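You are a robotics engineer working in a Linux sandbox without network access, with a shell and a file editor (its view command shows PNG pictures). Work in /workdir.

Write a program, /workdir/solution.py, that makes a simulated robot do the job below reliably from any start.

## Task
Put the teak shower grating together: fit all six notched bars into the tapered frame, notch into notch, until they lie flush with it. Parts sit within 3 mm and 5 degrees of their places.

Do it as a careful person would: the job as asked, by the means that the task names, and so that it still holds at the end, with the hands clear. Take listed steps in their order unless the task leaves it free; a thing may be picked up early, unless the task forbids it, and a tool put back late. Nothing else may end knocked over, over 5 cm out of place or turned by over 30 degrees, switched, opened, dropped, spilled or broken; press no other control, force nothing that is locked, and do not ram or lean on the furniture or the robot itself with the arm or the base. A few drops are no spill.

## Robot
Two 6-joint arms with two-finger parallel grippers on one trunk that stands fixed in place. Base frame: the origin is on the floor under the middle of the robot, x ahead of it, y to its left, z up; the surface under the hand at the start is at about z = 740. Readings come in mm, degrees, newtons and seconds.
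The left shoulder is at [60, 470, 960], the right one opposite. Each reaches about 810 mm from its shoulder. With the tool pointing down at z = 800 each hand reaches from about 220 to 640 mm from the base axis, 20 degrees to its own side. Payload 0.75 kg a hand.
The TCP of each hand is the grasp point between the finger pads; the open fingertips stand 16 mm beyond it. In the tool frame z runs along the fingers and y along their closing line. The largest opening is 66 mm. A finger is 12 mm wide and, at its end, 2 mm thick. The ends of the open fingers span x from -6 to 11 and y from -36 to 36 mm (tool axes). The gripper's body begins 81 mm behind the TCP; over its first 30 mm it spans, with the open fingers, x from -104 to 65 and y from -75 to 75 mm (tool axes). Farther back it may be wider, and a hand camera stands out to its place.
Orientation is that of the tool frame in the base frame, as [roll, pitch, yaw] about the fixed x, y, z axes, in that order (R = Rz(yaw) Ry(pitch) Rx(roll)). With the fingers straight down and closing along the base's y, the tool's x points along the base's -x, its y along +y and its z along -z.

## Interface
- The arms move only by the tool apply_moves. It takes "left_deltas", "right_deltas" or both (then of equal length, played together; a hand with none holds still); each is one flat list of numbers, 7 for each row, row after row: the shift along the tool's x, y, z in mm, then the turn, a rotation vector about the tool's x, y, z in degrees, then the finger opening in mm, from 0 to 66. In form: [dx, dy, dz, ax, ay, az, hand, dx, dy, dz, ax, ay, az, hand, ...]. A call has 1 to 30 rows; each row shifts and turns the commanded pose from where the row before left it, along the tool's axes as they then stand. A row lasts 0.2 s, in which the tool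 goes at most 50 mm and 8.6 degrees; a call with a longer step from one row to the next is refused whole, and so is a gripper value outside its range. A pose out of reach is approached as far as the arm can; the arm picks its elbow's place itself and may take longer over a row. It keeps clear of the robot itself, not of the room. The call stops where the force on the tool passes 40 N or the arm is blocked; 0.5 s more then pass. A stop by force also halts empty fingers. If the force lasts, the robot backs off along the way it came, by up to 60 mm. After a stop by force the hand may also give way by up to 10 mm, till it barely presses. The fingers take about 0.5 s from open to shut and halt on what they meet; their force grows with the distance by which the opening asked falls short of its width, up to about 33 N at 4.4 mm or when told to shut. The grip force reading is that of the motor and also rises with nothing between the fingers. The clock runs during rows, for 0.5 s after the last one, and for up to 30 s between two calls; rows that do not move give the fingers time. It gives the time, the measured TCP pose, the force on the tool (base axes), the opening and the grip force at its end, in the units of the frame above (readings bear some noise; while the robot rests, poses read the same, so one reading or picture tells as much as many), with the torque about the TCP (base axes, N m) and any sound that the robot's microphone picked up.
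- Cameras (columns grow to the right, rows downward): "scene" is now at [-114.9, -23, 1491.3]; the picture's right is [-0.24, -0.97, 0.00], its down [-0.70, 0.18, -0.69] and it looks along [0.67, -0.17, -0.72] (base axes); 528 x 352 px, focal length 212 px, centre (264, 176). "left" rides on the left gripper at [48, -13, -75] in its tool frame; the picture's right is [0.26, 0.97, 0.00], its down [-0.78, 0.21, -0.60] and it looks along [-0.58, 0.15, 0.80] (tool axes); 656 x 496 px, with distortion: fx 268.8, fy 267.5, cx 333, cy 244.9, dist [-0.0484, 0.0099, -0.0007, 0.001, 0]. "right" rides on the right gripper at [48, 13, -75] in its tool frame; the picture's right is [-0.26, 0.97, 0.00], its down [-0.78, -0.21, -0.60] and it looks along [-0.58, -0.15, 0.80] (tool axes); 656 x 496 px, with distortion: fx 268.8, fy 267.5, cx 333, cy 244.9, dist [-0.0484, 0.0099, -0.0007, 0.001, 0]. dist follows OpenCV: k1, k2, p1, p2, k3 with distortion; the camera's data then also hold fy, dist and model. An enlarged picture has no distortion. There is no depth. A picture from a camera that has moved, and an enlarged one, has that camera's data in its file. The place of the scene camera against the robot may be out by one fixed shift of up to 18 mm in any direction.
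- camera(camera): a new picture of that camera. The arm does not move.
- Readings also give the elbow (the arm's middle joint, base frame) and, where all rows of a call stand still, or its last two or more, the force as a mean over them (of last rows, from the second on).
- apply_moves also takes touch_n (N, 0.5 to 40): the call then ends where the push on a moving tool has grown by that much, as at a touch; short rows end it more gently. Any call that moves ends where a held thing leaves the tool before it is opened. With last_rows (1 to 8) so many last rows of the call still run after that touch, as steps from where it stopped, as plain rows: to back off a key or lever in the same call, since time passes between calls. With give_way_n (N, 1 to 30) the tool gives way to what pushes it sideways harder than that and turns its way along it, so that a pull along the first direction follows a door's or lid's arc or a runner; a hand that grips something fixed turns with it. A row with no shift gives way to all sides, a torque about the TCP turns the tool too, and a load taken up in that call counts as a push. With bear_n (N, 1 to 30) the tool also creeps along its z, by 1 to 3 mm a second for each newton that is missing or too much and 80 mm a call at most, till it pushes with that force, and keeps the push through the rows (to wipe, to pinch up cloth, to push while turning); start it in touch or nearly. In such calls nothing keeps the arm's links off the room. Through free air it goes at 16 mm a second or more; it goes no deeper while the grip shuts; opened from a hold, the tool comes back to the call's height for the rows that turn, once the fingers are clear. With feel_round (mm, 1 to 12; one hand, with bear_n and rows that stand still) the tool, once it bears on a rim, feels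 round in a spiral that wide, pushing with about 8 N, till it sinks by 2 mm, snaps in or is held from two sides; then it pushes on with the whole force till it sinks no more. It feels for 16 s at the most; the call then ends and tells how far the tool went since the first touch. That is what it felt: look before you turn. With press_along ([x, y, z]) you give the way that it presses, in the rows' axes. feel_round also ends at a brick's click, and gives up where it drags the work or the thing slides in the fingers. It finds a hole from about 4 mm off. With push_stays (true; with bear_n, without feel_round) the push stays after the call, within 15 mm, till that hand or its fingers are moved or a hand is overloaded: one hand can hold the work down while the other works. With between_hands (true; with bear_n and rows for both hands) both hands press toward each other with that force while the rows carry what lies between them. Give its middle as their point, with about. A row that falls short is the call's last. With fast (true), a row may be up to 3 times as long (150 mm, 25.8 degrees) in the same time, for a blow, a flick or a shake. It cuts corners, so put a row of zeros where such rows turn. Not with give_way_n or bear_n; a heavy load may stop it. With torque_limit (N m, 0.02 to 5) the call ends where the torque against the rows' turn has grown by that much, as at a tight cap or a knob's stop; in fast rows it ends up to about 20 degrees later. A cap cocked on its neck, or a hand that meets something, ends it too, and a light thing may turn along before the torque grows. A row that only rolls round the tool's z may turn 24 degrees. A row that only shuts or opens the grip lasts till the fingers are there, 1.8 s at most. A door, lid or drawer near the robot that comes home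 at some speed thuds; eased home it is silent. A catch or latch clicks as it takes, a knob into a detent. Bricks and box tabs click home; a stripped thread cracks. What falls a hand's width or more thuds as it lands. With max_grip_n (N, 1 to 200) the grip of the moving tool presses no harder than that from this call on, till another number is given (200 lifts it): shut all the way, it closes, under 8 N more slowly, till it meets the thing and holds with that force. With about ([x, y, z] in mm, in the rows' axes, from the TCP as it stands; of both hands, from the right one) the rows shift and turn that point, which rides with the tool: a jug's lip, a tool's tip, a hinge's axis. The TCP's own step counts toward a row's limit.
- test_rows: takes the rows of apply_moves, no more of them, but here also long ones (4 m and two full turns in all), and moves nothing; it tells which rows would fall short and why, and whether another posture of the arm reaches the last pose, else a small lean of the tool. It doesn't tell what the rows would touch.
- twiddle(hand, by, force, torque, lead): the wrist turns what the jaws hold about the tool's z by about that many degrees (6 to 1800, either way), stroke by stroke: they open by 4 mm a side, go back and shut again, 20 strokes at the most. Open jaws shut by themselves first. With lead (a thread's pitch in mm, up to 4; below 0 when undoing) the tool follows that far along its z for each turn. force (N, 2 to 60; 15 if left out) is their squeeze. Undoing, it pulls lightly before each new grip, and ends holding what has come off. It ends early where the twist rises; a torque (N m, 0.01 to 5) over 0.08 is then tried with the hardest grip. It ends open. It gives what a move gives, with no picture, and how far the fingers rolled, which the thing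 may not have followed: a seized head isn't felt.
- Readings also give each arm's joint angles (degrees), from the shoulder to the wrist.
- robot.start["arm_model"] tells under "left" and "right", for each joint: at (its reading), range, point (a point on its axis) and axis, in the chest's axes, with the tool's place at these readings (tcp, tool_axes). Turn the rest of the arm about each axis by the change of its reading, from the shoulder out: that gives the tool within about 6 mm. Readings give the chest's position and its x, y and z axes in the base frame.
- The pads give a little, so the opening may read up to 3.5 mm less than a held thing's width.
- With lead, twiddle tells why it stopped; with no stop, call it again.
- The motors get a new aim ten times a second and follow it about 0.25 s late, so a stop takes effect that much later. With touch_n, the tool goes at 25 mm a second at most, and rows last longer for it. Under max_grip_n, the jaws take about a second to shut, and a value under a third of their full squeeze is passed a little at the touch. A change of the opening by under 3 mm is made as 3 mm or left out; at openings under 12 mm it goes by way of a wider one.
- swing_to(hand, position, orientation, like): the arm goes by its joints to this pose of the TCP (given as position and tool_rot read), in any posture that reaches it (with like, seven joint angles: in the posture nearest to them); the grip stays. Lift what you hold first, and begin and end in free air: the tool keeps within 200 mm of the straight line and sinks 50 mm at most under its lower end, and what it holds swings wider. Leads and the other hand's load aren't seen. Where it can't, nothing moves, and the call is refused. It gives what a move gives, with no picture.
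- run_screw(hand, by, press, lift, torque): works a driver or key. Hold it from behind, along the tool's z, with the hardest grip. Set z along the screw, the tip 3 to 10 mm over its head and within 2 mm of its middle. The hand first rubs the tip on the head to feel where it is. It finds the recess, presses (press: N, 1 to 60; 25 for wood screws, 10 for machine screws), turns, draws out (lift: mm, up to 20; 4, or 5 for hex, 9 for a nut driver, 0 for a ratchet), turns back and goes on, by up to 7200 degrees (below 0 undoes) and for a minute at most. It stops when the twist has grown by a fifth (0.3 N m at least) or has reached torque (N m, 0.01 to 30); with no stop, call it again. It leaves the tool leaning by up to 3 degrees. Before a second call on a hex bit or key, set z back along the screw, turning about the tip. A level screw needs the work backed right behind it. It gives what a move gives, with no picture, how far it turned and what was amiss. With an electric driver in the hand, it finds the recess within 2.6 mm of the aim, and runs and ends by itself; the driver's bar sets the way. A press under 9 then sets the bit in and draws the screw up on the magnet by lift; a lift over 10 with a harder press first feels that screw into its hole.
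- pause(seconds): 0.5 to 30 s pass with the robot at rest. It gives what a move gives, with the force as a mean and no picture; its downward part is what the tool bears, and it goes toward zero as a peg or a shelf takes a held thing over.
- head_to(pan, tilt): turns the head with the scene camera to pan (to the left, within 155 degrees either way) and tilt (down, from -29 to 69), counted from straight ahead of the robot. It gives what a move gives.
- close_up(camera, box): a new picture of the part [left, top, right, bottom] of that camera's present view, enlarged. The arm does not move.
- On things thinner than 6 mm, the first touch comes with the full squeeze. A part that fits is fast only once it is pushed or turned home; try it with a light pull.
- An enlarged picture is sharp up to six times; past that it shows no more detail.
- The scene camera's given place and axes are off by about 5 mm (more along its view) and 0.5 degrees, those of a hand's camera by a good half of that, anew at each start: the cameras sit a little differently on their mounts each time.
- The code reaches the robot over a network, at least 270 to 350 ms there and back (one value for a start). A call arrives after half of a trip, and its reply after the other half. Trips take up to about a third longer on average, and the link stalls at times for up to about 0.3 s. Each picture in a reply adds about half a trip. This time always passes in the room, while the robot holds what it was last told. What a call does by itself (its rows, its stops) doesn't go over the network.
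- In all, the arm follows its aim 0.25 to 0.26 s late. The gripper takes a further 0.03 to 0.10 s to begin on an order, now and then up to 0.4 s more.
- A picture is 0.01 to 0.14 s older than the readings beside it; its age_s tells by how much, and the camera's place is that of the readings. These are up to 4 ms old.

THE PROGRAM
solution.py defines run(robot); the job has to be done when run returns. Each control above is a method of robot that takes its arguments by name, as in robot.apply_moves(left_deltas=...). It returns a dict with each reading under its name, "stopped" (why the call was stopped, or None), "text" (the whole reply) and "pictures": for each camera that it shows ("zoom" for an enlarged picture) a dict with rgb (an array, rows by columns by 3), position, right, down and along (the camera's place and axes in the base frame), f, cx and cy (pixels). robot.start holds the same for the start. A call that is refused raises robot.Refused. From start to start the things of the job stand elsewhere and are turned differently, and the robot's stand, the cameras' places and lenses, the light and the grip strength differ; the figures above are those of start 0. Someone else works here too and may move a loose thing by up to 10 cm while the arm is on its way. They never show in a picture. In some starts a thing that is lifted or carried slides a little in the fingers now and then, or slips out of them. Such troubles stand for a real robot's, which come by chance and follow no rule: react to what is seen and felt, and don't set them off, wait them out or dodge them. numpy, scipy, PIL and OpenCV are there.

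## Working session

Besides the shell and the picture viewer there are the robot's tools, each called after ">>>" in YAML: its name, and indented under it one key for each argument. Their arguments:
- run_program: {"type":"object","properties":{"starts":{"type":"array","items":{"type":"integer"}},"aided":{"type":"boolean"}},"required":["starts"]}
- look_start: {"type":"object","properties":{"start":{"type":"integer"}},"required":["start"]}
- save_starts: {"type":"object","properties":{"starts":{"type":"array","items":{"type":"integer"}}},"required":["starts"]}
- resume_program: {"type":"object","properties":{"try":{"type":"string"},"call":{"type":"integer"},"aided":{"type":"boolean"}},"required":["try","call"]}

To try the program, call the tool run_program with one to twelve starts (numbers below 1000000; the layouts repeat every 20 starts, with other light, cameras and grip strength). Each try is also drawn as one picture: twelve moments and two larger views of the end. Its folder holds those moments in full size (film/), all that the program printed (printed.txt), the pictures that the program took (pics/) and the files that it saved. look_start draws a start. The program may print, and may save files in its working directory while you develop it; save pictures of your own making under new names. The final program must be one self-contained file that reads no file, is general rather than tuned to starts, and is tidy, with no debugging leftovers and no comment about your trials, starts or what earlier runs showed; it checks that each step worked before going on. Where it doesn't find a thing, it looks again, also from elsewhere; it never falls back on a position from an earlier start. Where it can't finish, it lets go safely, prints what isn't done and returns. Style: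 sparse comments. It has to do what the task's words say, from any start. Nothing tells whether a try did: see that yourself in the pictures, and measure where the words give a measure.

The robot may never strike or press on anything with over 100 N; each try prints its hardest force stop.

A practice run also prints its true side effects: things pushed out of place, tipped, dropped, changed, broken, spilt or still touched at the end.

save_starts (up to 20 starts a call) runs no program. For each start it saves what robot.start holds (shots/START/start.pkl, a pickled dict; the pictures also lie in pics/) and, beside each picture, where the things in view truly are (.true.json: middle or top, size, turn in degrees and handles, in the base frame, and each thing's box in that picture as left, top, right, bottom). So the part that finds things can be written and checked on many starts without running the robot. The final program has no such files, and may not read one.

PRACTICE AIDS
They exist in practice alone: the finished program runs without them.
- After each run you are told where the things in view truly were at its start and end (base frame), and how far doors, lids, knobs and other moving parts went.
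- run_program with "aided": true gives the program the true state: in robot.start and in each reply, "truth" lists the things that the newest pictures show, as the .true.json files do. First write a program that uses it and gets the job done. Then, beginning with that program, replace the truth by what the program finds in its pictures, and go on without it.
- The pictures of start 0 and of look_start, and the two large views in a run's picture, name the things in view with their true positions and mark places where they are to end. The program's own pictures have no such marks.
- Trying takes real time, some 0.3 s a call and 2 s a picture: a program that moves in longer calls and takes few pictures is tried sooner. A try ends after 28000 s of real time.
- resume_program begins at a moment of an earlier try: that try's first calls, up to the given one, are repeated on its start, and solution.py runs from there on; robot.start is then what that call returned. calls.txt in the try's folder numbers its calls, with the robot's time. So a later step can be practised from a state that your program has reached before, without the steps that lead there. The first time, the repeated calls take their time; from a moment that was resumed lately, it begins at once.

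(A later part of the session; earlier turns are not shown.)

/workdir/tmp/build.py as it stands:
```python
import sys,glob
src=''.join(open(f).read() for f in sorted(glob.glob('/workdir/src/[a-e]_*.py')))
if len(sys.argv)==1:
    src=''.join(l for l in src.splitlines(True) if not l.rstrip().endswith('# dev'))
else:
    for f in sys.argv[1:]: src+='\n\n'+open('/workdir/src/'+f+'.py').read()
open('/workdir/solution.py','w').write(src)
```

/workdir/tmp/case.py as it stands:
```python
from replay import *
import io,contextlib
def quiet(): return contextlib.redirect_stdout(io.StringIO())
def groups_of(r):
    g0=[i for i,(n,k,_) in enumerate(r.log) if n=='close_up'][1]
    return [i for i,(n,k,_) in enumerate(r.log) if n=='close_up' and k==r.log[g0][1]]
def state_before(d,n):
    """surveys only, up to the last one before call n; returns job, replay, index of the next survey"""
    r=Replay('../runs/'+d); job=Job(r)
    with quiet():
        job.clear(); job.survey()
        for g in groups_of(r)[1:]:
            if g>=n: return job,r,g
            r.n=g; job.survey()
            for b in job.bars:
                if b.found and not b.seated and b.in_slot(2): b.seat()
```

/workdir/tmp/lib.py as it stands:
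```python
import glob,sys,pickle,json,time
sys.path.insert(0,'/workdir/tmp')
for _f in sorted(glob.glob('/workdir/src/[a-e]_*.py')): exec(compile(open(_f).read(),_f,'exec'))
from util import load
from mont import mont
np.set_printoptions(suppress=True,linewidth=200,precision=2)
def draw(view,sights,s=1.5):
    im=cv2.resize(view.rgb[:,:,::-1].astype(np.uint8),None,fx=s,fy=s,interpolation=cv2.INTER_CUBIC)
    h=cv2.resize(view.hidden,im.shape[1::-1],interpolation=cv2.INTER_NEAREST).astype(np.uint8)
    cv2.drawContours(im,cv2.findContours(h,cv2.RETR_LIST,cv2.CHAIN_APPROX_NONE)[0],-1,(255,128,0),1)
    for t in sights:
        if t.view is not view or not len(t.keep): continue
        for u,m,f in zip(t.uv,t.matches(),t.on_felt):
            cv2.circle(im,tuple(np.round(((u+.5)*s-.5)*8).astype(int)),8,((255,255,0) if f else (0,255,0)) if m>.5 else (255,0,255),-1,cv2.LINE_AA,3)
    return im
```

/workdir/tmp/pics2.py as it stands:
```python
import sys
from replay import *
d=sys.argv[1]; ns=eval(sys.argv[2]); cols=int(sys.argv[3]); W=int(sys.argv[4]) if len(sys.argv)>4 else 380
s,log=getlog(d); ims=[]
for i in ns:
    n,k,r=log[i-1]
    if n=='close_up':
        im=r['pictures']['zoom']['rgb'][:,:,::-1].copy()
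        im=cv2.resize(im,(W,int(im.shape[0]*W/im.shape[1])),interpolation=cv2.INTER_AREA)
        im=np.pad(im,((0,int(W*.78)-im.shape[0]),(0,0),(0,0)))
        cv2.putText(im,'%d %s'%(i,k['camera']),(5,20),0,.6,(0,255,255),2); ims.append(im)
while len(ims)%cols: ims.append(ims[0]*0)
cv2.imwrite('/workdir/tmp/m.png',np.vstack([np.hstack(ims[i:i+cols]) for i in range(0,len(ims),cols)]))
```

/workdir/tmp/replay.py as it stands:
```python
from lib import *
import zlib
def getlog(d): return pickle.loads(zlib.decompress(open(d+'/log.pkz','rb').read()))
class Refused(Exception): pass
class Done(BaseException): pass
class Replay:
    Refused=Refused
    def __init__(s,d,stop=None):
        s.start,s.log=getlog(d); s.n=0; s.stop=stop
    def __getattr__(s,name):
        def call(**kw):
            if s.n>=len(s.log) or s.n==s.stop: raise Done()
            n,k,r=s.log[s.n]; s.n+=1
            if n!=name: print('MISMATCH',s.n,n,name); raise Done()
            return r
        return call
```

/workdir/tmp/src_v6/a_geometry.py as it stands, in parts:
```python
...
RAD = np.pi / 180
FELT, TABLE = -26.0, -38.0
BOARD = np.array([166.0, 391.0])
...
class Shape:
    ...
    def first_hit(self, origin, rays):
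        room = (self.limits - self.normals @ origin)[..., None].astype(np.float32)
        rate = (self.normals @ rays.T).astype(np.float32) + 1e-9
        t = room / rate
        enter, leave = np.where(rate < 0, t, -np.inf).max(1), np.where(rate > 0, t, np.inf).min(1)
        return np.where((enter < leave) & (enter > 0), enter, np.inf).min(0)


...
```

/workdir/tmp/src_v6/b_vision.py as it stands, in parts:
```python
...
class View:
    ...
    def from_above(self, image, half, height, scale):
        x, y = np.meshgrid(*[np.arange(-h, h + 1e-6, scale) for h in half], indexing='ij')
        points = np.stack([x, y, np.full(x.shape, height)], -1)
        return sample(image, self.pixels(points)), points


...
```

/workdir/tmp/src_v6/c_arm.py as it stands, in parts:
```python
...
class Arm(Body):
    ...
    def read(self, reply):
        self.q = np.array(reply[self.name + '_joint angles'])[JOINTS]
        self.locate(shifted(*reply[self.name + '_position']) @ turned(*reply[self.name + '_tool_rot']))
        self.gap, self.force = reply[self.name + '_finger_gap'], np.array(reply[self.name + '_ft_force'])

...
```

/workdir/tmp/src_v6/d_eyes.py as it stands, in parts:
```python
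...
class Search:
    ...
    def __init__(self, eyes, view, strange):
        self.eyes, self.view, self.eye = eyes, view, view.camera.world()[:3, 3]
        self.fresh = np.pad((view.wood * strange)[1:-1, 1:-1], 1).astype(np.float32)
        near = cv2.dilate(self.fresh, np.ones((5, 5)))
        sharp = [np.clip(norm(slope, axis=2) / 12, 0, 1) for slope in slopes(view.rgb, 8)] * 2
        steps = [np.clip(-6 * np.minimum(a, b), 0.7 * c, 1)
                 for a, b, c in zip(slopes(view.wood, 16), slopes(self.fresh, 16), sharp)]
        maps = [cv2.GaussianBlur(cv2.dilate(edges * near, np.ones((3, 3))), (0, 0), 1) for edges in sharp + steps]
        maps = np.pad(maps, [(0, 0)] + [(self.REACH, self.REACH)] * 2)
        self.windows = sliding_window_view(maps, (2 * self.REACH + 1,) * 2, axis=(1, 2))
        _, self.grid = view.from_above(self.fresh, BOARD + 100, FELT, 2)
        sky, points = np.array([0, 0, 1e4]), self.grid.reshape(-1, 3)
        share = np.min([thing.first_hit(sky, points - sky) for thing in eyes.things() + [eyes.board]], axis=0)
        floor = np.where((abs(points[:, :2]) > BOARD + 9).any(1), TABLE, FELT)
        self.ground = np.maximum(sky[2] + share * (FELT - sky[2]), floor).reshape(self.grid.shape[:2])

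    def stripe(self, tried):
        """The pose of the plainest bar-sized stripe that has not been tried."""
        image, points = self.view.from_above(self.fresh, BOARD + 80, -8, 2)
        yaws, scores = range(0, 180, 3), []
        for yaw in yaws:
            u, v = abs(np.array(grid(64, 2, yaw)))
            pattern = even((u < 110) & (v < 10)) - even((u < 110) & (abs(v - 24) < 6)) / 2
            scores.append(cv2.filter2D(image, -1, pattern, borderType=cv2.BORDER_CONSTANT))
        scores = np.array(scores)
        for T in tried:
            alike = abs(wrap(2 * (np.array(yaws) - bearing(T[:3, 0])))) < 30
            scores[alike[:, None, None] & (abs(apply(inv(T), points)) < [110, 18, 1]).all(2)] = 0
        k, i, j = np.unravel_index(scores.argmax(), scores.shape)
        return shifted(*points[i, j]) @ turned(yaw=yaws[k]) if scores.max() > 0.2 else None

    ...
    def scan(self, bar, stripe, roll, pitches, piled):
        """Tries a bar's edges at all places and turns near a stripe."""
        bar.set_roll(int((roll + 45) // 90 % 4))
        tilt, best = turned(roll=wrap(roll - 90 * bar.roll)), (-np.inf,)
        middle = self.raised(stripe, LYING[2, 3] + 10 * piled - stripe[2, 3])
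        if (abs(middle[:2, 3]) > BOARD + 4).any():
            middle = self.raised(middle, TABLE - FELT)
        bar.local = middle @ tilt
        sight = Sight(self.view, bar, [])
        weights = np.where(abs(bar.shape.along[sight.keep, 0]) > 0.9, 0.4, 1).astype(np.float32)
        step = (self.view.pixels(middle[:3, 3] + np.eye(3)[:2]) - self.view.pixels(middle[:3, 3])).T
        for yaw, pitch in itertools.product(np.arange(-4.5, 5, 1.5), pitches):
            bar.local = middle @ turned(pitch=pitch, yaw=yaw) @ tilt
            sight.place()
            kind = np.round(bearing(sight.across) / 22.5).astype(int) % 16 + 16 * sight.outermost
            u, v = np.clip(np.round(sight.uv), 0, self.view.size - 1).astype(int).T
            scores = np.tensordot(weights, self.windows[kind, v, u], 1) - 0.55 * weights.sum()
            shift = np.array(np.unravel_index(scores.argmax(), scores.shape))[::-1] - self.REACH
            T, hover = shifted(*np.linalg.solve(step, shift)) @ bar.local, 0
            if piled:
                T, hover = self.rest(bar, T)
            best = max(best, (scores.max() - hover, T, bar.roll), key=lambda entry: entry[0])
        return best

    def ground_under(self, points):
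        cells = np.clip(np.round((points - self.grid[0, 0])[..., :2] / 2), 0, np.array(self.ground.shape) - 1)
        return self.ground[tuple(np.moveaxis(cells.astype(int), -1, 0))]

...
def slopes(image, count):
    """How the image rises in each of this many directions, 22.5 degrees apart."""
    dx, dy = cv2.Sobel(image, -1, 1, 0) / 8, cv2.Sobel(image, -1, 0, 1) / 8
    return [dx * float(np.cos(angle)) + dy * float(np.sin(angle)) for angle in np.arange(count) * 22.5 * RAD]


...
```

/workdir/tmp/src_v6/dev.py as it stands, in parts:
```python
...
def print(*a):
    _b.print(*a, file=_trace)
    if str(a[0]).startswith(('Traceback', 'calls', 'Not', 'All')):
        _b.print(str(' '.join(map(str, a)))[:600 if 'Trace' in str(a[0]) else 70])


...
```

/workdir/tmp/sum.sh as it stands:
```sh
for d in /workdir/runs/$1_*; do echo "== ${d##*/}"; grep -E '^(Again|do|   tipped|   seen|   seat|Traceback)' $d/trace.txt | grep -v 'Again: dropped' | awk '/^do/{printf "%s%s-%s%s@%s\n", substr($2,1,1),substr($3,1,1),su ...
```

>>> run_program:
  starts: [26,27,28,29,30,31,32,33,34,35,36,37]

```text
start 26: the program did not end by itself; ended at 19 s after 17 calls; force stops 0; side effects: none; picture: runs/025_start26/film.png
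truly, at the start (base frame, mm): notched teak bearer middle [445.0, 185.0, 763.0], turned -90.0 degrees; notched teak bearer middle [455.0, -430.0, 763.0], turned -90.0 degrees; notched teak bearer middle [465.0, 65.0, 763.0], turned -90.0 degrees; long teak cross slat middle [455.0, -490.0, 763.0], turned 0.0 degrees; medium teak cross slat middle [455.0, 125.0, 763.0], turned 180.0 degrees; short teak cross slat middle [409.0, -358.0, 763.0], turned 175.0 degrees; teak grating frame middle [455.0, -150.0, 765.0], turned -90.0 degrees; grating work board middle [455.0, -150.0, 750.0], turned -90.0 degrees
truly, at the end (base frame, mm): notched teak bearer middle [445.0, 185.0, 763.0], turned -90.0 degrees; notched teak bearer middle [455.0, -430.0, 763.0], turned -90.0 degrees; notched teak bearer middle [465.0, 65.0, 763.0], turned -90.0 degrees; long teak cross slat middle [455.0, -490.0, 763.0], turned 0.0 degrees; medium teak cross slat middle [455.0, 125.0, 763.0], turned 180.0 degrees; short teak cross slat middle [409.0, -358.0, 763.0], turned 175.0 degrees

start 27: the program ran to its end; ended at 520 s after 355 calls; force stops 0; side effects: none; picture: runs/025_start27/film.png
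truly, at the start (base frame, mm): notched teak bearer middle [395.0, 235.0, 763.0], turned -90.0 degrees; notched teak bearer middle [405.0, -380.0, 763.0], turned -90.0 degrees; notched teak bearer middle [415.0, 115.0, 763.0], turned -90.0 degrees; long teak cross slat middle [405.0, -440.0, 763.0], turned 0.0 degrees; medium teak cross slat middle [405.0, 175.0, 763.0], turned 180.0 degrees; short teak cross slat middle [405.0, -320.0, 763.0], turned 180.0 degrees; teak grating frame middle [405.0, -100.0, 765.0], turned -90.0 degrees; grating work board middle [405.0, -100.0, 750.0], turned -90.0 degrees
truly, at the end (base frame, mm): notched teak bearer middle [405.0, -99.0, 767.0], turned 90.0 degrees; notched teak bearer middle [405.0, -149.0, 767.0], turned -90.0 degrees; notched teak bearer middle [405.0, -49.0, 767.0], turned 90.0 degrees; long teak cross slat middle [355.0, -99.0, 767.0], turned -90.0 degrees; medium teak cross slat middle [405.0, -99.0, 767.0], turned -90.0 degrees; short teak cross slat middle [455.0, -99.0, 767.0], turned -90.0 degrees
All six bars lie flush in the frame.
calls 355 cpu 34

start 28: the program ran to its end; ended at 503 s after 324 calls; force stops 0; side effects: none; picture: runs/025_start28/film.png
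truly, at the start (base frame, mm): notched teak bearer middle [470.0, 146.0, 763.0], turned -69.0 degrees; notched teak bearer middle [405.0, -480.0, 763.0], turned -90.0 degrees; notched teak bearer middle [391.0, 18.0, 763.0], turned -90.0 degrees; long teak cross slat middle [442.0, -579.0, 763.0], turned 0.0 degrees; medium teak cross slat middle [405.0, 75.0, 763.0], turned 180.0 degrees; short teak cross slat middle [405.0, -420.0, 763.0], turned 180.0 degrees; teak grating frame middle [405.0, -200.0, 765.0], turned -90.0 degrees; grating work board middle [405.0, -200.0, 750.0], turned -90.0 degrees
truly, at the end (base frame, mm): notched teak bearer middle [404.0, -201.0, 767.0], turned -90.0 degrees; notched teak bearer middle [405.0, -251.0, 767.0], turned -90.0 degrees; notched teak bearer middle [404.0, -151.0, 767.0], turned -90.0 degrees; long teak cross slat middle [355.0, -201.0, 767.0], turned -90.0 degrees; medium teak cross slat middle [404.0, -201.0, 767.0], turned -90.0 degrees; short teak cross slat middle [455.0, -200.0, 767.0], turned -90.0 degrees
All six bars lie flush in the frame.
calls 324 cpu 42

start 29: the program ran to its end; ended at 579 s after 390 calls; force stops 0; side effects: none; picture: runs/025_start29/film.png
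truly, at the start (base frame, mm): notched teak bearer middle [395.0, 185.0, 763.0], turned -90.0 degrees; notched teak bearer middle [405.0, -430.0, 763.0], turned -90.0 degrees; notched teak bearer middle [415.0, 65.0, 763.0], turned -90.0 degrees; long teak cross slat middle [405.0, -490.0, 763.0], turned 0.0 degrees; medium teak cross slat middle [405.0, 125.0, 763.0], turned 180.0 degrees; short teak cross slat middle [405.0, -370.0, 763.0], turned 180.0 degrees; teak grating frame middle [405.0, -150.0, 765.0], turned -90.0 degrees; grating work board middle [405.0, -150.0, 750.0], turned -90.0 degrees
truly, at the end (base frame, mm): notched teak bearer middle [405.0, -149.0, 767.0], turned -90.0 degrees; notched teak bearer middle [404.0, -199.0, 767.0], turned -90.0 degrees; notched teak bearer middle [405.0, -99.0, 767.0], turned -90.0 degrees; long teak cross slat middle [355.0, -149.0, 767.0], turned -90.0 degrees; medium teak cross slat middle [404.0, -149.0, 767.0], turned -90.0 degrees; short teak cross slat middle [455.0, -149.0, 767.0], turned -90.0 degrees
All six bars lie flush in the frame.
calls 390 cpu 35

start 30: the program ran to its end; ended at 650 s after 479 calls; force stops 0; side effects: none; picture: runs/025_start30/film.png
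truly, at the start (base frame, mm): notched teak bearer middle [343.0, 175.0, 763.0], turned -86.0 degrees; notched teak bearer middle [405.0, -430.0, 763.0], turned -90.0 degrees; notched teak bearer middle [415.0, 65.0, 763.0], turned -90.0 degrees; long teak cross slat middle [405.0, -490.0, 763.0], turned 0.0 degrees; medium teak cross slat middle [405.0, 125.0, 763.0], turned -180.0 degrees; short teak cross slat middle [405.0, -370.0, 763.0], turned -180.0 degrees; teak grating frame middle [405.0, -150.0, 765.0], turned -90.0 degrees; grating work board middle [405.0, -150.0, 750.0], turned -90.0 degrees
truly, at the end (base frame, mm): notched teak bearer middle [406.0, -99.0, 767.0], turned -90.0 degrees; notched teak bearer middle [406.0, -199.0, 767.0], turned -90.0 degrees; notched teak bearer middle [406.0, -149.0, 767.0], turned -90.0 degrees; long teak cross slat middle [356.0, -149.0, 767.0], turned -90.0 degrees; medium teak cross slat middle [406.0, -150.0, 767.0], turned -90.0 degrees; short teak cross slat middle [456.0, -149.0, 767.0], turned -90.0 degrees
All six bars lie flush in the frame.
calls 479 cpu 40

start 31: the program ran to its end; ended at 605 s after 416 calls; force stops 0; side effects: none; picture: runs/025_start31/film.png
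truly, at the start (base frame, mm): notched teak bearer middle [445.0, 185.0, 763.0], turned -90.0 degrees; notched teak bearer middle [455.0, -430.0, 763.0], turned -90.0 degrees; notched teak bearer middle [465.0, 65.0, 763.0], turned -90.0 degrees; long teak cross slat middle [455.0, -490.0, 763.0], turned 0.0 degrees; medium teak cross slat middle [435.0, 121.0, 763.0], turned -1.0 degrees; short teak cross slat middle [455.0, -370.0, 763.0], turned 180.0 degrees; teak grating frame middle [455.0, -150.0, 765.0], turned -90.0 degrees; grating work board middle [455.0, -150.0, 750.0], turned -90.0 degrees
truly, at the end (base frame, mm): notched teak bearer middle [456.0, -99.0, 767.0], turned -90.0 degrees; notched teak bearer middle [456.0, -199.0, 767.0], turned -90.0 degrees; notched teak bearer middle [456.0, -149.0, 767.0], turned -90.0 degrees; long teak cross slat middle [406.0, -149.0, 767.0], turned -90.0 degrees; medium teak cross slat middle [456.0, -149.0, 767.0], turned -90.0 degrees; short teak cross slat middle [506.0, -149.0, 767.0], turned -90.0 degrees
All six bars lie flush in the frame.
calls 416 cpu 32

start 32: the program did not end by itself; ended at 16 s after 14 calls; force stops 0; side effects: none; picture: runs/025_start32/film.png
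truly, at the start (base frame, mm): notched teak bearer middle [395.0, 235.0, 763.0], turned -90.0 degrees; notched teak bearer middle [405.0, -380.0, 763.0], turned -90.0 degrees; notched teak bearer middle [415.0, 115.0, 763.0], turned -90.0 degrees; long teak cross slat middle [405.0, -440.0, 763.0], turned 0.0 degrees; medium teak cross slat middle [405.0, 175.0, 763.0], turned 180.0 degrees; short teak cross slat middle [405.0, -320.0, 763.0], turned -180.0 degrees; teak grating frame middle [405.0, -100.0, 765.0], turned -90.0 degrees; grating work board middle [405.0, -100.0, 750.0], turned -90.0 degrees
truly, at the end (base frame, mm): notched teak bearer middle [395.0, 235.0, 763.0], turned -90.0 degrees; notched teak bearer middle [405.0, -380.0, 763.0], turned -90.0 degrees; notched teak bearer middle [415.0, 115.0, 763.0], turned -90.0 degrees; long teak cross slat middle [405.0, -440.0, 763.0], turned 0.0 degrees; medium teak cross slat middle [405.0, 175.0, 763.0], turned 180.0 degrees; short teak cross slat middle [405.0, -320.0, 763.0], turned -180.0 degrees

start 33: the program ran to its end; ended at 749 s after 515 calls; force stops 0; side effects: none; picture: runs/025_start33/film.png
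truly, at the start (base frame, mm): notched teak bearer middle [473.0, 195.0, 763.0], turned 82.0 degrees; notched teak bearer middle [405.0, -430.0, 763.0], turned -90.0 degrees; notched teak bearer middle [415.0, 65.0, 763.0], turned -90.0 degrees; long teak cross slat middle [405.0, -490.0, 763.0], turned 0.0 degrees; medium teak cross slat middle [405.0, 125.0, 763.0], turned -180.0 degrees; short teak cross slat middle [405.0, -370.0, 763.0], turned -180.0 degrees; teak grating frame middle [405.0, -150.0, 765.0], turned -90.0 degrees; grating work board middle [405.0, -150.0, 750.0], turned -90.0 degrees
truly, at the end (base frame, mm): notched teak bearer middle [405.0, -99.0, 767.0], turned 90.0 degrees; notched teak bearer middle [405.0, -199.0, 767.0], turned -90.0 degrees; notched teak bearer middle [405.0, -149.0, 767.0], turned -90.0 degrees; long teak cross slat middle [356.0, -149.0, 767.0], turned -90.0 degrees; medium teak cross slat middle [405.0, -150.0, 767.0], turned -90.0 degrees; short teak cross slat middle [456.0, -149.0, 767.0], turned -90.0 degrees
All six bars lie flush in the frame.
calls 515 cpu 50

start 34: the program ran to its end; ended at 573 s after 379 calls; force stops 0; side effects: none; picture: runs/025_start34/film.png
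truly, at the start (base frame, mm): notched teak bearer middle [445.0, 235.0, 763.0], turned -90.0 degrees; notched teak bearer middle [455.0, -380.0, 763.0], turned -90.0 degrees; notched teak bearer middle [465.0, 115.0, 763.0], turned -90.0 degrees; long teak cross slat middle [455.0, -440.0, 763.0], turned 0.0 degrees; medium teak cross slat middle [455.0, 175.0, 763.0], turned 180.0 degrees; short teak cross slat middle [455.0, -320.0, 763.0], turned -180.0 degrees; teak grating frame middle [455.0, -100.0, 765.0], turned -90.0 degrees; grating work board middle [455.0, -100.0, 750.0], turned -90.0 degrees
truly, at the end (base frame, mm): notched teak bearer middle [454.0, -100.0, 767.0], turned 90.0 degrees; notched teak bearer middle [454.0, -150.0, 767.0], turned -90.0 degrees; notched teak bearer middle [454.0, -50.0, 767.0], turned 90.0 degrees; long teak cross slat middle [404.0, -100.0, 767.0], turned -90.0 degrees; medium teak cross slat middle [454.0, -100.0, 767.0], turned -90.0 degrees; short teak cross slat middle [504.0, -100.0, 767.0], turned -90.0 degrees
All six bars lie flush in the frame.
calls 379 cpu 31

start 35: the program ran to its end; ended at 587 s after 403 calls; force stops 0; side effects: none; picture: runs/025_start35/film.png
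truly, at the start (base frame, mm): notched teak bearer middle [395.0, 185.0, 763.0], turned -90.0 degrees; notched teak bearer middle [405.0, -430.0, 763.0], turned -90.0 degrees; notched teak bearer middle [415.0, 65.0, 763.0], turned -90.0 degrees; long teak cross slat middle [405.0, -490.0, 763.0], turned 0.0 degrees; medium teak cross slat middle [405.0, 125.0, 763.0], turned 180.0 degrees; short teak cross slat middle [405.0, -370.0, 763.0], turned -180.0 degrees; teak grating frame middle [405.0, -150.0, 765.0], turned -90.0 degrees; grating work board middle [405.0, -150.0, 750.0], turned -90.0 degrees
truly, at the end (base frame, mm): notched teak bearer middle [404.0, -99.0, 767.0], turned -90.0 degrees; notched teak bearer middle [404.0, -199.0, 767.0], turned -90.0 degrees; notched teak bearer middle [404.0, -149.0, 767.0], turned -90.0 degrees; long teak cross slat middle [354.0, -149.0, 767.0], turned -90.0 degrees; medium teak cross slat middle [404.0, -149.0, 767.0], turned -90.0 degrees; short teak cross slat middle [454.0, -149.0, 767.0], turned -90.0 degrees
All six bars lie flush in the frame.
calls 403 cpu 32

start 36: the program did not end by itself; ended at 17 s after 17 calls; force stops 0; side effects: none; picture: runs/025_start36/film.png
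truly, at the start (base frame, mm): notched teak bearer middle [395.0, 185.0, 763.0], turned -90.0 degrees; notched teak bearer middle [405.0, -430.0, 763.0], turned -90.0 degrees; notched teak bearer middle [415.0, 65.0, 763.0], turned -90.0 degrees; long teak cross slat middle [405.0, -490.0, 763.0], turned 0.0 degrees; medium teak cross slat middle [384.0, 111.0, 763.0], turned 178.0 degrees; short teak cross slat middle [405.0, -370.0, 763.0], turned -180.0 degrees; teak grating frame middle [405.0, -150.0, 765.0], turned -90.0 degrees; grating work board middle [405.0, -150.0, 750.0], turned -90.0 degrees
truly, at the end (base frame, mm): notched teak bearer middle [395.0, 185.0, 763.0], turned -90.0 degrees; notched teak bearer middle [405.0, -430.0, 763.0], turned -90.0 degrees; notched teak bearer middle [415.0, 65.0, 763.0], turned -90.0 degrees; long teak cross slat middle [405.0, -490.0, 763.0], turned 0.0 degrees; medium teak cross slat middle [384.0, 111.0, 763.0], turned 178.0 degrees; short teak cross slat middle [405.0, -370.0, 763.0], turned -180.0 degrees

start 37: the program did not end by itself; ended at 15 s after 12 calls; force stops 0; side effects: none; picture: runs/025_start37/film.png
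truly, at the start (base frame, mm): notched teak bearer middle [411.0, 204.0, 763.0], turned -88.0 degrees; notched teak bearer middle [520.0, -528.0, 763.0], turned -89.0 degrees; notched teak bearer middle [465.0, 65.0, 763.0], turned -90.0 degrees; long teak cross slat middle [455.0, -490.0, 763.0], turned 0.0 degrees; medium teak cross slat middle [455.0, 125.0, 763.0], turned 180.0 degrees; short teak cross slat middle [455.0, -370.0, 763.0], turned 180.0 degrees; teak grating frame middle [455.0, -150.0, 765.0], turned -90.0 degrees; grating work board middle [455.0, -150.0, 750.0], turned -90.0 degrees
truly, at the end (base frame, mm): notched teak bearer middle [411.0, 204.0, 763.0], turned -88.0 degrees; notched teak bearer middle [520.0, -528.0, 763.0], turned -89.0 degrees; notched teak bearer middle [465.0, 65.0, 763.0], turned -90.0 degrees; long teak cross slat middle [455.0, -490.0, 763.0], turned 0.0 degrees; medium teak cross slat middle [455.0, 125.0, 763.0], turned 180.0 degrees; short teak cross slat middle [455.0, -370.0, 763.0], turned 180.0 degrees
```

```bash
cd /workdir && for s in 26 32 36 37; do echo "== $s"; ls runs/025_start$s; cat runs/025_start$s/printed.txt | tail -5; tail -4 runs/025_start$s/calls.txt; done; free -m; nproc; cat /sys/fs/cgroup/memory.max /sys/fs/cgroup/memory.events 2>/dev/null; dmesg 2>/dev/null | tail -5; bash tmp/sum.sh 025 2>/dev/null
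```

```text
== 26
calls.txt
film
film.png
pics
printed.txt
solution.py
14 16.5 s close_up
15 17.1 s close_up
16 17.6 s close_up
17 18.2 s close_up
== 32
calls.txt
film
film.png
pics
printed.txt
solution.py
11 14.4 s close_up
12 15.1 s close_up
13 15.6 s close_up
14 16.0 s close_up
== 36
calls.txt
film
film.png
pics
printed.txt
solution.py
14 15.4 s close_up
15 15.9 s close_up
16 16.4 s close_up
17 16.9 s close_up
== 37
calls.txt
film
film.png
pics
printed.txt
solution.py
9 13.1 s close_up
10 13.7 s close_up
11 14.2 s close_up
12 14.7 s close_up
               total        used        free      shared  buff/cache   available
Mem:            3984         337        3296          13         577        3646
Swap:              0           0           0
2
== 025_start26

== 025_start27
fr-bea@12|ml-bea@55|fr-bea@84|ml-bea@123|fr-bea@154|fr-sho@193|fr-lon@234|ml-med@277|fr-med@306|
== 025_start28
fr-bea@12|fr-bea@53|ml-bea@94|fr-bea@127|fr-sho@170|fr-lon@211|ml-med@250|fr-med@279|
== 025_start29
fr-bea@14|ml-bea@55|fr-bea@90|ml-bea@137|the bearer not as seen 140|ml-bea@148|fr-bea@179|fr-sho@224|fr-lon@265|ml-med@308|fr-med@339|
== 025_start30
fr-bea@14|the bearer not as seen 20|fr-bea@28|ml-bea@69|fr-bea@104|ml-bea@151|SLIP|ml-bea@174|fr-bea@215|fr-sho@258|fr-lon@301|SLIP|fr-lon@328|ml-med@381|fr-med@418|
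== 025_start31
fr-bea@12|SLIP|fr-bea@33|ml-bea@80|fr-bea@117|ml-bea@162|fr-bea@193|fr-sho@236|fr-lon@277|ml-med@326|fr-med@357|
== 025_start32

== 025_start33
fr-bea@12|ml-bea@53|fr-bea@86|ml-bea@131|SLIP|ml-bea@152|the bearer not as seen 158|ml-bea@164|fr-bea@199|fr-sho@246|SLIP|fr-lon@271|mr-shor2@320|mr-shor1@355|fr-sho@384|ml-med@431|fr-med@460|
== 025_start34
fr-bea@12|ml-bea@55|fr-bea@88|ml-bea@131|fr-bea@164|fr-lon@205|fr-sho@252|ml-med@301|fr-med@330|
== 025_start35
fr-bea@14|ml-bea@57|fr-bea@100|ml-bea@151|fr-bea@182|fr-sho@227|fr-lon@274|ml-med@319|fr-med@352|
== 025_start36

== 025_start37
```

```bash
cd /workdir && python3 - <<'E'
p='src/d_eyes.py'; s=open(p).read()
old=s[s.index("        near = cv2.dilate(self.fresh, np.ones((5, 5)))"):s.index("    def stripe(self, tried):")]
new='''        maps = np.array([np.pad(edges, self.REACH) for edges in self.edge_maps()])
        self.windows = sliding_window_view(maps, (2 * self.REACH + 1,) * 2, axis=(1, 2))
        _, grid = view.from_above(self.fresh, BOARD + 100, FELT, 2)
        sky, things = np.array([0, 0, 1e4]), eyes.things() + [eyes.board]
        share = np.array([np.min([thing.first_hit(sky, row - sky) for thing in things], axis=0) for row in grid])
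        floor = np.where((abs(grid[..., :2]) > BOARD + 9).any(2), TABLE, FELT)
        self.corner, self.ground = grid[0, 0], np.maximum(sky[2] + share * (FELT - sky[2]), floor)

    def edge_maps(self):
        """How much each pixel looks like an inner edge, in 16 directions, and then like an outline; 0 to 255."""
        near = cv2.dilate(self.fresh, np.ones((5, 5)))
        sharp = [np.clip(norm(slope, axis=2) / 12, 0, 1) for slope in slopes(self.view.rgb, 8)] * 2
        steps = (np.clip(-6 * np.minimum(a, b), 0.7 * c, 1)
                 for a, b, c in zip(slopes(self.view.wood, 16), slopes(self.fresh, 16), sharp))
        for edges in itertools.chain(sharp, steps):
            yield cv2.convertScaleAbs(cv2.GaussianBlur(cv2.dilate(edges * near, np.ones((3, 3))), (0, 0), 1), alpha=255)

'''
s=s.replace(old,new)
s=s.replace("_, grid = view.from_above(self.fresh, BOARD + 100, FELT, 2)","_, cells = view.from_above(self.fresh, BOARD + 100, FELT, 2)").replace("for row in grid])","for row in cells])").replace("abs(grid[..., :2])","abs(cells[..., :2])").replace("self.corner, self.ground = grid[0, 0]","self.corner, self.ground = cells[0, 0]")
s=s.replace("scores = np.tensordot(weights, self.windows[kind, v, u], 1) - 0.55 * weights.sum()","scores = np.tensordot(weights / 255, self.windows[kind, v, u], 1) - 0.55 * weights.sum()")
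s=s.replace("(points - self.grid[0, 0])","(points - self.corner)")
s=s.replace("    return [dx * float(np.cos(angle)) + dy * float(np.sin(angle)) for angle in np.arange(count) * 22.5 * RAD]","    return (dx * float(np.cos(angle)) + dy * float(np.sin(angle)) for angle in np.arange(count) * 22.5 * RAD)")
open(p,'w').write(s)
E
grep -n "self.grid" src/*.py; cd tmp && OMP_NUM_THREADS=1 python3 t43.py 025_start27 84; cat t30.py
```

```text
rss at import 81
rss with log 125
find_frame own peak MB 18 total 21 calls 1 cpu 0.6
board_view own peak MB 23 total 57 calls 3 cpu 0.1
__init__ own peak MB 81 total 139 calls 6 cpu 3.2
stripe own peak MB 56 total 111 calls 6 cpu 2.0
identify own peak MB 4 total 59 calls 6 cpu 11.2
fitting_plan own peak MB 1 total 24 calls 7 cpu 0.0
look_at own peak MB 10 total 39 calls 4 cpu 1.6
look_in_hand own peak MB 17 total 51 calls 3 cpu 2.0
moving_plan own peak MB 54 total 77 calls 2 cpu 1.0
put_down own peak MB 17 total 47 calls 1 cpu 1.3
rss 221 max 281
from case import *
spy=None
part=int(sys.argv[1])
for f in sorted(glob.glob('cases/*.pkl'))[part::2]:
    job,view,strange=pickle.load(open(f,'rb')); bar,=job.lost()
    S=Search(job,view,strange.astype(np.float32)); stripe=S.stripe([])
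    t=time.time(); now=S.identify(stripe,[bar]); t=time.time()-t
    best=pickle.load(open(f[:-4]+'.ref','rb'))
    d=lambda g:'%4d %.2f %s tilt %3d roll %d'%(g.merit,g.score,g.pose[:3,3].round(),np.arctan2(*g.pose[2,1:3])/RAD,g.roll)
    print(f[6:-4],bar.kind[:3],'%.0fs'%t,'gap %.0f'%(best.merit-now.merit),(d(now)+' | '+d(best)) if best.merit-now.merit>3 or norm(best.pose[:3,3]-now.pose[:3,3])>3 else '',flush=True)
```

```bash
cd /workdir/tmp && (OMP_NUM_THREADS=1 python3 t30.py 0 > a.txt & OMP_NUM_THREADS=1 python3 t30.py 1 > b.txt; wait; cat a.txt b.txt | grep -v "gap -\?[0-3] *$"); cd .. && python3 tmp/build.py dev x_early
```

```text
01712_286 lon 7s gap 3  107 0.88 [-44. -40.  10.] tilt  -1 roll 0 |  111 0.88 [-45. -40.  11.] tilt  -1 roll 0
01818_447 bea 6s gap 7   84 0.83 [ 57. -30.   8.] tilt -40 roll 2 |   92 0.87 [ 54. -31.   8.] tilt -26 roll 2
01712_77 bea 4s gap 5  119 0.96 [-104.  184.    3.] tilt  12 roll 0 |  125 0.95 [-105.  183.    4.] tilt  12 roll 0
02317_278 sho 6s gap 5   88 0.86 [51. -8. -2.] tilt  -1 roll 0 |   93 0.89 [50. -7. -0.] tilt  -1 roll 0
0234_521 med 6s gap 4   99 0.87 [ 1. -4.  5.] tilt  35 roll 0 |  103 0.88 [ 0. -4.  6.] tilt  35 roll 0
```

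>>> run_program:
  starts: [6,4,13,10]

```text
start 6: the program ran to its end; ended at 1268 s after 854 calls; force stops 0; side effects: none; picture: runs/026_start6/film.png
truly, at the start (base frame, mm): notched teak bearer middle [445.0, 185.0, 763.0], turned -90.0 degrees; notched teak bearer middle [455.0, -430.0, 763.0], turned -90.0 degrees; notched teak bearer middle [465.0, 65.0, 763.0], turned -90.0 degrees; long teak cross slat middle [455.0, -490.0, 763.0], turned 0.0 degrees; medium teak cross slat middle [455.0, 125.0, 763.0], turned 180.0 degrees; short teak cross slat middle [409.0, -358.0, 763.0], turned 175.0 degrees; teak grating frame middle [455.0, -150.0, 765.0], turned -90.0 degrees; grating work board middle [455.0, -150.0, 750.0], turned -90.0 degrees
truly, at the end (base frame, mm): notched teak bearer middle [456.0, -100.0, 767.0], turned -90.0 degrees; notched teak bearer middle [456.0, -200.0, 767.0], turned -90.0 degrees; notched teak bearer middle [456.0, -150.0, 767.0], turned -90.0 degrees; long teak cross slat middle [406.0, -150.0, 767.0], turned -90.0 degrees; medium teak cross slat middle [456.0, -150.0, 767.0], turned -90.0 degrees; short teak cross slat middle [506.0, -149.0, 767.0], turned -90.0 degrees
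All []
calls 854 cpu 104

start 4: the program ran to its end; ended at 994 s after 657 calls; force stops 0; side effects: none; picture: runs/026_start4/film.png
truly, at the start (base frame, mm): notched teak bearer middle [395.0, 185.0, 763.0], turned -90.0 degrees; notched teak bearer middle [405.0, -430.0, 763.0], turned -90.0 degrees; notched teak bearer middle [415.0, 65.0, 763.0], turned -90.0 degrees; long teak cross slat middle [415.0, -505.0, 763.0], turned 175.0 degrees; medium teak cross slat middle [405.0, 125.0, 763.0], turned 180.0 degrees; short teak cross slat middle [405.0, -370.0, 763.0], turned 180.0 degrees; teak grating frame middle [405.0, -150.0, 765.0], turned -90.0 degrees; grating work board middle [405.0, -150.0, 750.0], turned -90.0 degrees
truly, at the end (base frame, mm): notched teak bearer middle [406.0, -100.0, 767.0], turned -90.0 degrees; notched teak bearer middle [406.0, -200.0, 767.0], turned -90.0 degrees; notched teak bearer middle [406.0, -150.0, 767.0], turned -90.0 degrees; long teak cross slat middle [356.0, -150.0, 767.0], turned -90.0 degrees; medium teak cross slat middle [406.0, -150.0, 767.0], turned -90.0 degrees; short teak cross slat middle [456.0, -149.0, 767.0], turned -90.0 degrees
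All []
calls 657 cpu 71

start 13: the program ran to its end; ended at 1517 s after 976 calls; force stops 0; side effects: none; picture: runs/026_start13/film.png
truly, at the start (base frame, mm): notched teak bearer middle [473.0, 195.0, 763.0], turned 82.0 degrees; notched teak bearer middle [405.0, -430.0, 763.0], turned -90.0 degrees; notched teak bearer middle [415.0, 65.0, 763.0], turned -90.0 degrees; long teak cross slat middle [405.0, -490.0, 763.0], turned 0.0 degrees; medium teak cross slat middle [405.0, 125.0, 763.0], turned 180.0 degrees; short teak cross slat middle [405.0, -370.0, 763.0], turned 180.0 degrees; teak grating frame middle [405.0, -150.0, 765.0], turned -90.0 degrees; grating work board middle [405.0, -150.0, 750.0], turned -90.0 degrees
truly, at the end (base frame, mm): notched teak bearer middle [404.0, -101.0, 767.0], turned 90.0 degrees; notched teak bearer middle [404.0, -201.0, 767.0], turned -90.0 degrees; notched teak bearer middle [404.0, -151.0, 767.0], turned 90.0 degrees; long teak cross slat middle [354.0, -151.0, 767.0], turned -90.0 degrees; medium teak cross slat middle [404.0, -151.0, 767.0], turned -90.0 degrees; short teak cross slat middle [454.0, -151.0, 767.0], turned -90.0 degrees
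All []
calls 976 cpu 167

start 10: the program ran to its end; ended at 1097 s after 754 calls; force stops 0; side effects: none; picture: runs/026_start10/film.png
truly, at the start (base frame, mm): notched teak bearer middle [343.0, 175.0, 763.0], turned -86.0 degrees; notched teak bearer middle [405.0, -430.0, 763.0], turned -90.0 degrees; notched teak bearer middle [415.0, 65.0, 763.0], turned -90.0 degrees; long teak cross slat middle [405.0, -490.0, 763.0], turned 0.0 degrees; medium teak cross slat middle [405.0, 125.0, 763.0], turned 180.0 degrees; short teak cross slat middle [405.0, -370.0, 763.0], turned 180.0 degrees; teak grating frame middle [405.0, -150.0, 765.0], turned -90.0 degrees; grating work board middle [405.0, -150.0, 750.0], turned -90.0 degrees
truly, at the end (base frame, mm): notched teak bearer middle [405.0, -98.0, 767.0], turned 90.0 degrees; notched teak bearer middle [405.0, -198.0, 767.0], turned -90.0 degrees; notched teak bearer middle [404.0, -148.0, 767.0], turned -90.0 degrees; long teak cross slat middle [355.0, -149.0, 767.0], turned -90.0 degrees; medium teak cross slat middle [404.0, -148.0, 767.0], turned -90.0 degrees; short teak cross slat middle [455.0, -149.0, 767.0], turned -90.0 degrees
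All []
calls 754 cpu 88
```

```bash
cd /workdir && bash tmp/sum.sh 026 2>/dev/null
```

```text
== 026_start10
fr-bea@12|the bearer not as seen 18|fr-bea@24|Again EARLY bearer 0|fr-bea@55|Again drawn 10 0.95 0.87 -11.2|Again drawn 20 0.94 0.85 0.6|Again drawn 30 0.95 0.86 11.3|ml-bea@106|SLIP|ml-bea@131|fr-bea@165|Again EARLY bearer 4|Again unsure ['bearer']|ml-bea@216|fr-bea@249|Again EARLY bearer 2|fr-bea@288|Again drawn 10 0.95 0.85 -10.4|Again drawn 20 0.95 0.85 -0.4|Again drawn 30 0.96 0.86 10.2|fr-sho@343|Again EARLY short slat 2|mr-sho@380|Again drawn 10 0.94 0.86 -4.9|Again drawn 20 0.94 0.92 4.4|Again drawn 30 0.94 0.86 14.1|fr-sho@429|fr-lon@474|Again EARLY long slat 0|mr-lon@513|Again drawn 10 0.85 0.96 1.7|Again drawn 20 0.87 0.94 9.2|fr-lon@552|ml-med@595|fr-med@628|Again EARLY medium slat 3|mr-med@664|Again drawn 10 0.9 0.9 -0.0|Again drawn 20 0.91 0.9 7.7|fr-med@705|
== 026_start13
fr-bea@12|ml-bea@53|the bearer not as seen 59|fr-bea@65|Again EARLY bearer 2|fr-bea@102|Again drawn 10 0.95 0.9 -6.0|Again drawn 20 0.96 0.88 2.6|Again drawn 30 0.97 0.91 15.9|ml-bea@158|fr-bea@187|Again EARLY bearer 3|fr-bea@223|Again drawn 10 0.91 0.78 -3.2|Again drawn 20 0.95 0.78 7.1|fr-sho@274|SLIP|fr-lon@295|Again EARLY long slat 1|mr-lon@337|Again drawn 10 0.88 0.95 2.4|Again drawn 20 0.89 0.93 10.8|SLIP|fr-sho@370|Again EARLY short slat 1|dr-sho@404|dr-sho@432|dr-sho@458|dr-sho@484|dr-sho@506|dr-sho@532|dr-sho@554|fr-sho@582|Again drawn 10 0.87 0.88 0.5|Again drawn 20 0.89 0.88 8.7|fr-lon@633|ml-med@676|SLIP|ml-med@697|fr-med@732|SLIP|mr-medr1@763|fr-med@800|fr-med@843|Again EARLY medium slat 0|mr-med@880|Again drawn 10 0.87 0.87 -0.8|Again drawn 20 0.87 0.84 10.4|fr-med@923|
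== 026_start4
fr-bea@10|the bearer not as seen 16|fr-bea@20|ml-bea@57|fr-bea@86|Again EARLY bearer 3|fr-bea@124|Again drawn 10 0.94 0.61 -13.2|Again drawn 20 0.95 0.6 -6.8|Again drawn 30 0.95 0.63 -1.9|Again drawn 40 0.95 0.85 7.3|fr-bea@175|ml-bea@212|fr-bea@243|fr-lon@280|Again EARLY long slat 0|mr-lon@313|Again drawn 10 0.9 0.88 1.9|Again drawn 20 0.91 0.89 10.8|fr-sho@348|Again EARLY short slat 3|mr-sho@386|Again drawn 10 0.91 0.85 -3.7|Again drawn 20 0.91 0.87 9.3|fr-sho@425|fr-lon@466|ml-med@505|fr-med@534|Again EARLY medium slat 0|mr-med@573|Again drawn 10 0.88 0.88 -0.0|Again drawn 20 0.87 0.84 11.4|fr-med@608|
== 026_start6
fr-bea@12|Again EARLY bearer 0|fr-bea@43|Again drawn 10 0.89 0.83 -15.9|Again drawn 20 0.92 0.84 -5.4|Again drawn 30 0.94 0.84 7.8|ml-bea@94|fr-bea@129|Again EARLY bearer 2|fr-bea@170|Again drawn 10 0.93 0.8 -6.7|Again drawn 20 0.93 0.73 0.6|Again drawn 30 0.93 0.74 12.4|ml-bea@225|fr-bea@254|Again EARLY bearer 4|Again unsure ['bearer']|fr-sho@307|SLIP|fr-lon@328|Again EARLY long slat 2|mr-lon@371|Again drawn 10 0.89 0.78 3.7|Again drawn 20 0.89 0.79 10.7|fr-lon@408|fr-sho@457|Again EARLY short slat 2|mr-sho@490|Again drawn 10 0.88 0.92 -3.8|Again drawn 20 0.89 0.9 4.1|Again drawn 30 0.89 0.89 18.7|fr-sho@537|SLIP|fr-sho@562|SLIP|fr-sho@583|Again drawn 10 0.89 0.9 -17.3|Again drawn 20 0.9 0.89 -6.5|Again drawn 30 0.89 0.9 3.0|Again drawn 40 0.88 0.88 13.8|ml-med@650|fr-med@683|Again EARLY medium slat 1|mr-medr1@725|Again drawn 10 0.84 0.84 4.3|Again drawn 20 0.84 0.79 12.3|mr-medr1@768|fr-med@801|
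```

```bash
cd /workdir && grep -A1 -B1 "^do drag\|fit_bar right short" runs/026_start13/trace.txt | grep "^do" | cut -c1-150; cd tmp && python3 - <<'E'
from replay import *
s,log=getlog('../runs/026_start13')
print([i+1 for i,(n,k,r) in enumerate(log) if n=='close_up' and k['camera']=='right' and 400<i<600])
E
```

```text
do fit_bar right short slat [   0.68 -219.97  -15.07] [-0.31  0.09 -0.07] 0 0.0 0 274
do fit_bar right short slat [   4.32 -215.43  -15.01] [  0.01   0.03 177.77] 0 1.7 17 370
do drag_bar right short slat [51.35 -8.05  4.72] [28.36 29.78 87.5 ] 0 2.5 13 404
do drag_bar right short slat [51.13 -7.38  4.68] [30.44 31.38 87.85] 0 3.0 18 432
do drag_bar right short slat [48.82 -7.8   4.5 ] [31.97 32.76 85.07] 0 2.7 13 458
do drag_bar right short slat [49.34 -7.9   4.23] [31.52 32.08 85.61] 0 3.9 13 484
do drag_bar right short slat [49.19 -8.    4.62] [30.91 31.67 85.59] 0 2.5 18 506
do drag_bar right short slat [48.95 -8.09  4.68] [31.36 32.04 85.46] 0 3.0 20 532
do drag_bar right short slat [49.06 -8.17  4.41] [31.83 32.77 84.98] 0 3.2 12 554
do fit_bar right short slat [46.68 -7.58  7.6 ] [32.52 31.65 87.2 ] 0 6.9 15 582
[407, 410, 435, 438, 461, 464, 487, 490, 509, 512, 535, 538, 557, 560, 585, 588, 600]
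```

```bash
cd /workdir/tmp && OMP_NUM_THREADS=1 python3 pics2.py ../runs/026_start13 "[410,490,560,588]" 2 600
```

```text
(no output)
```

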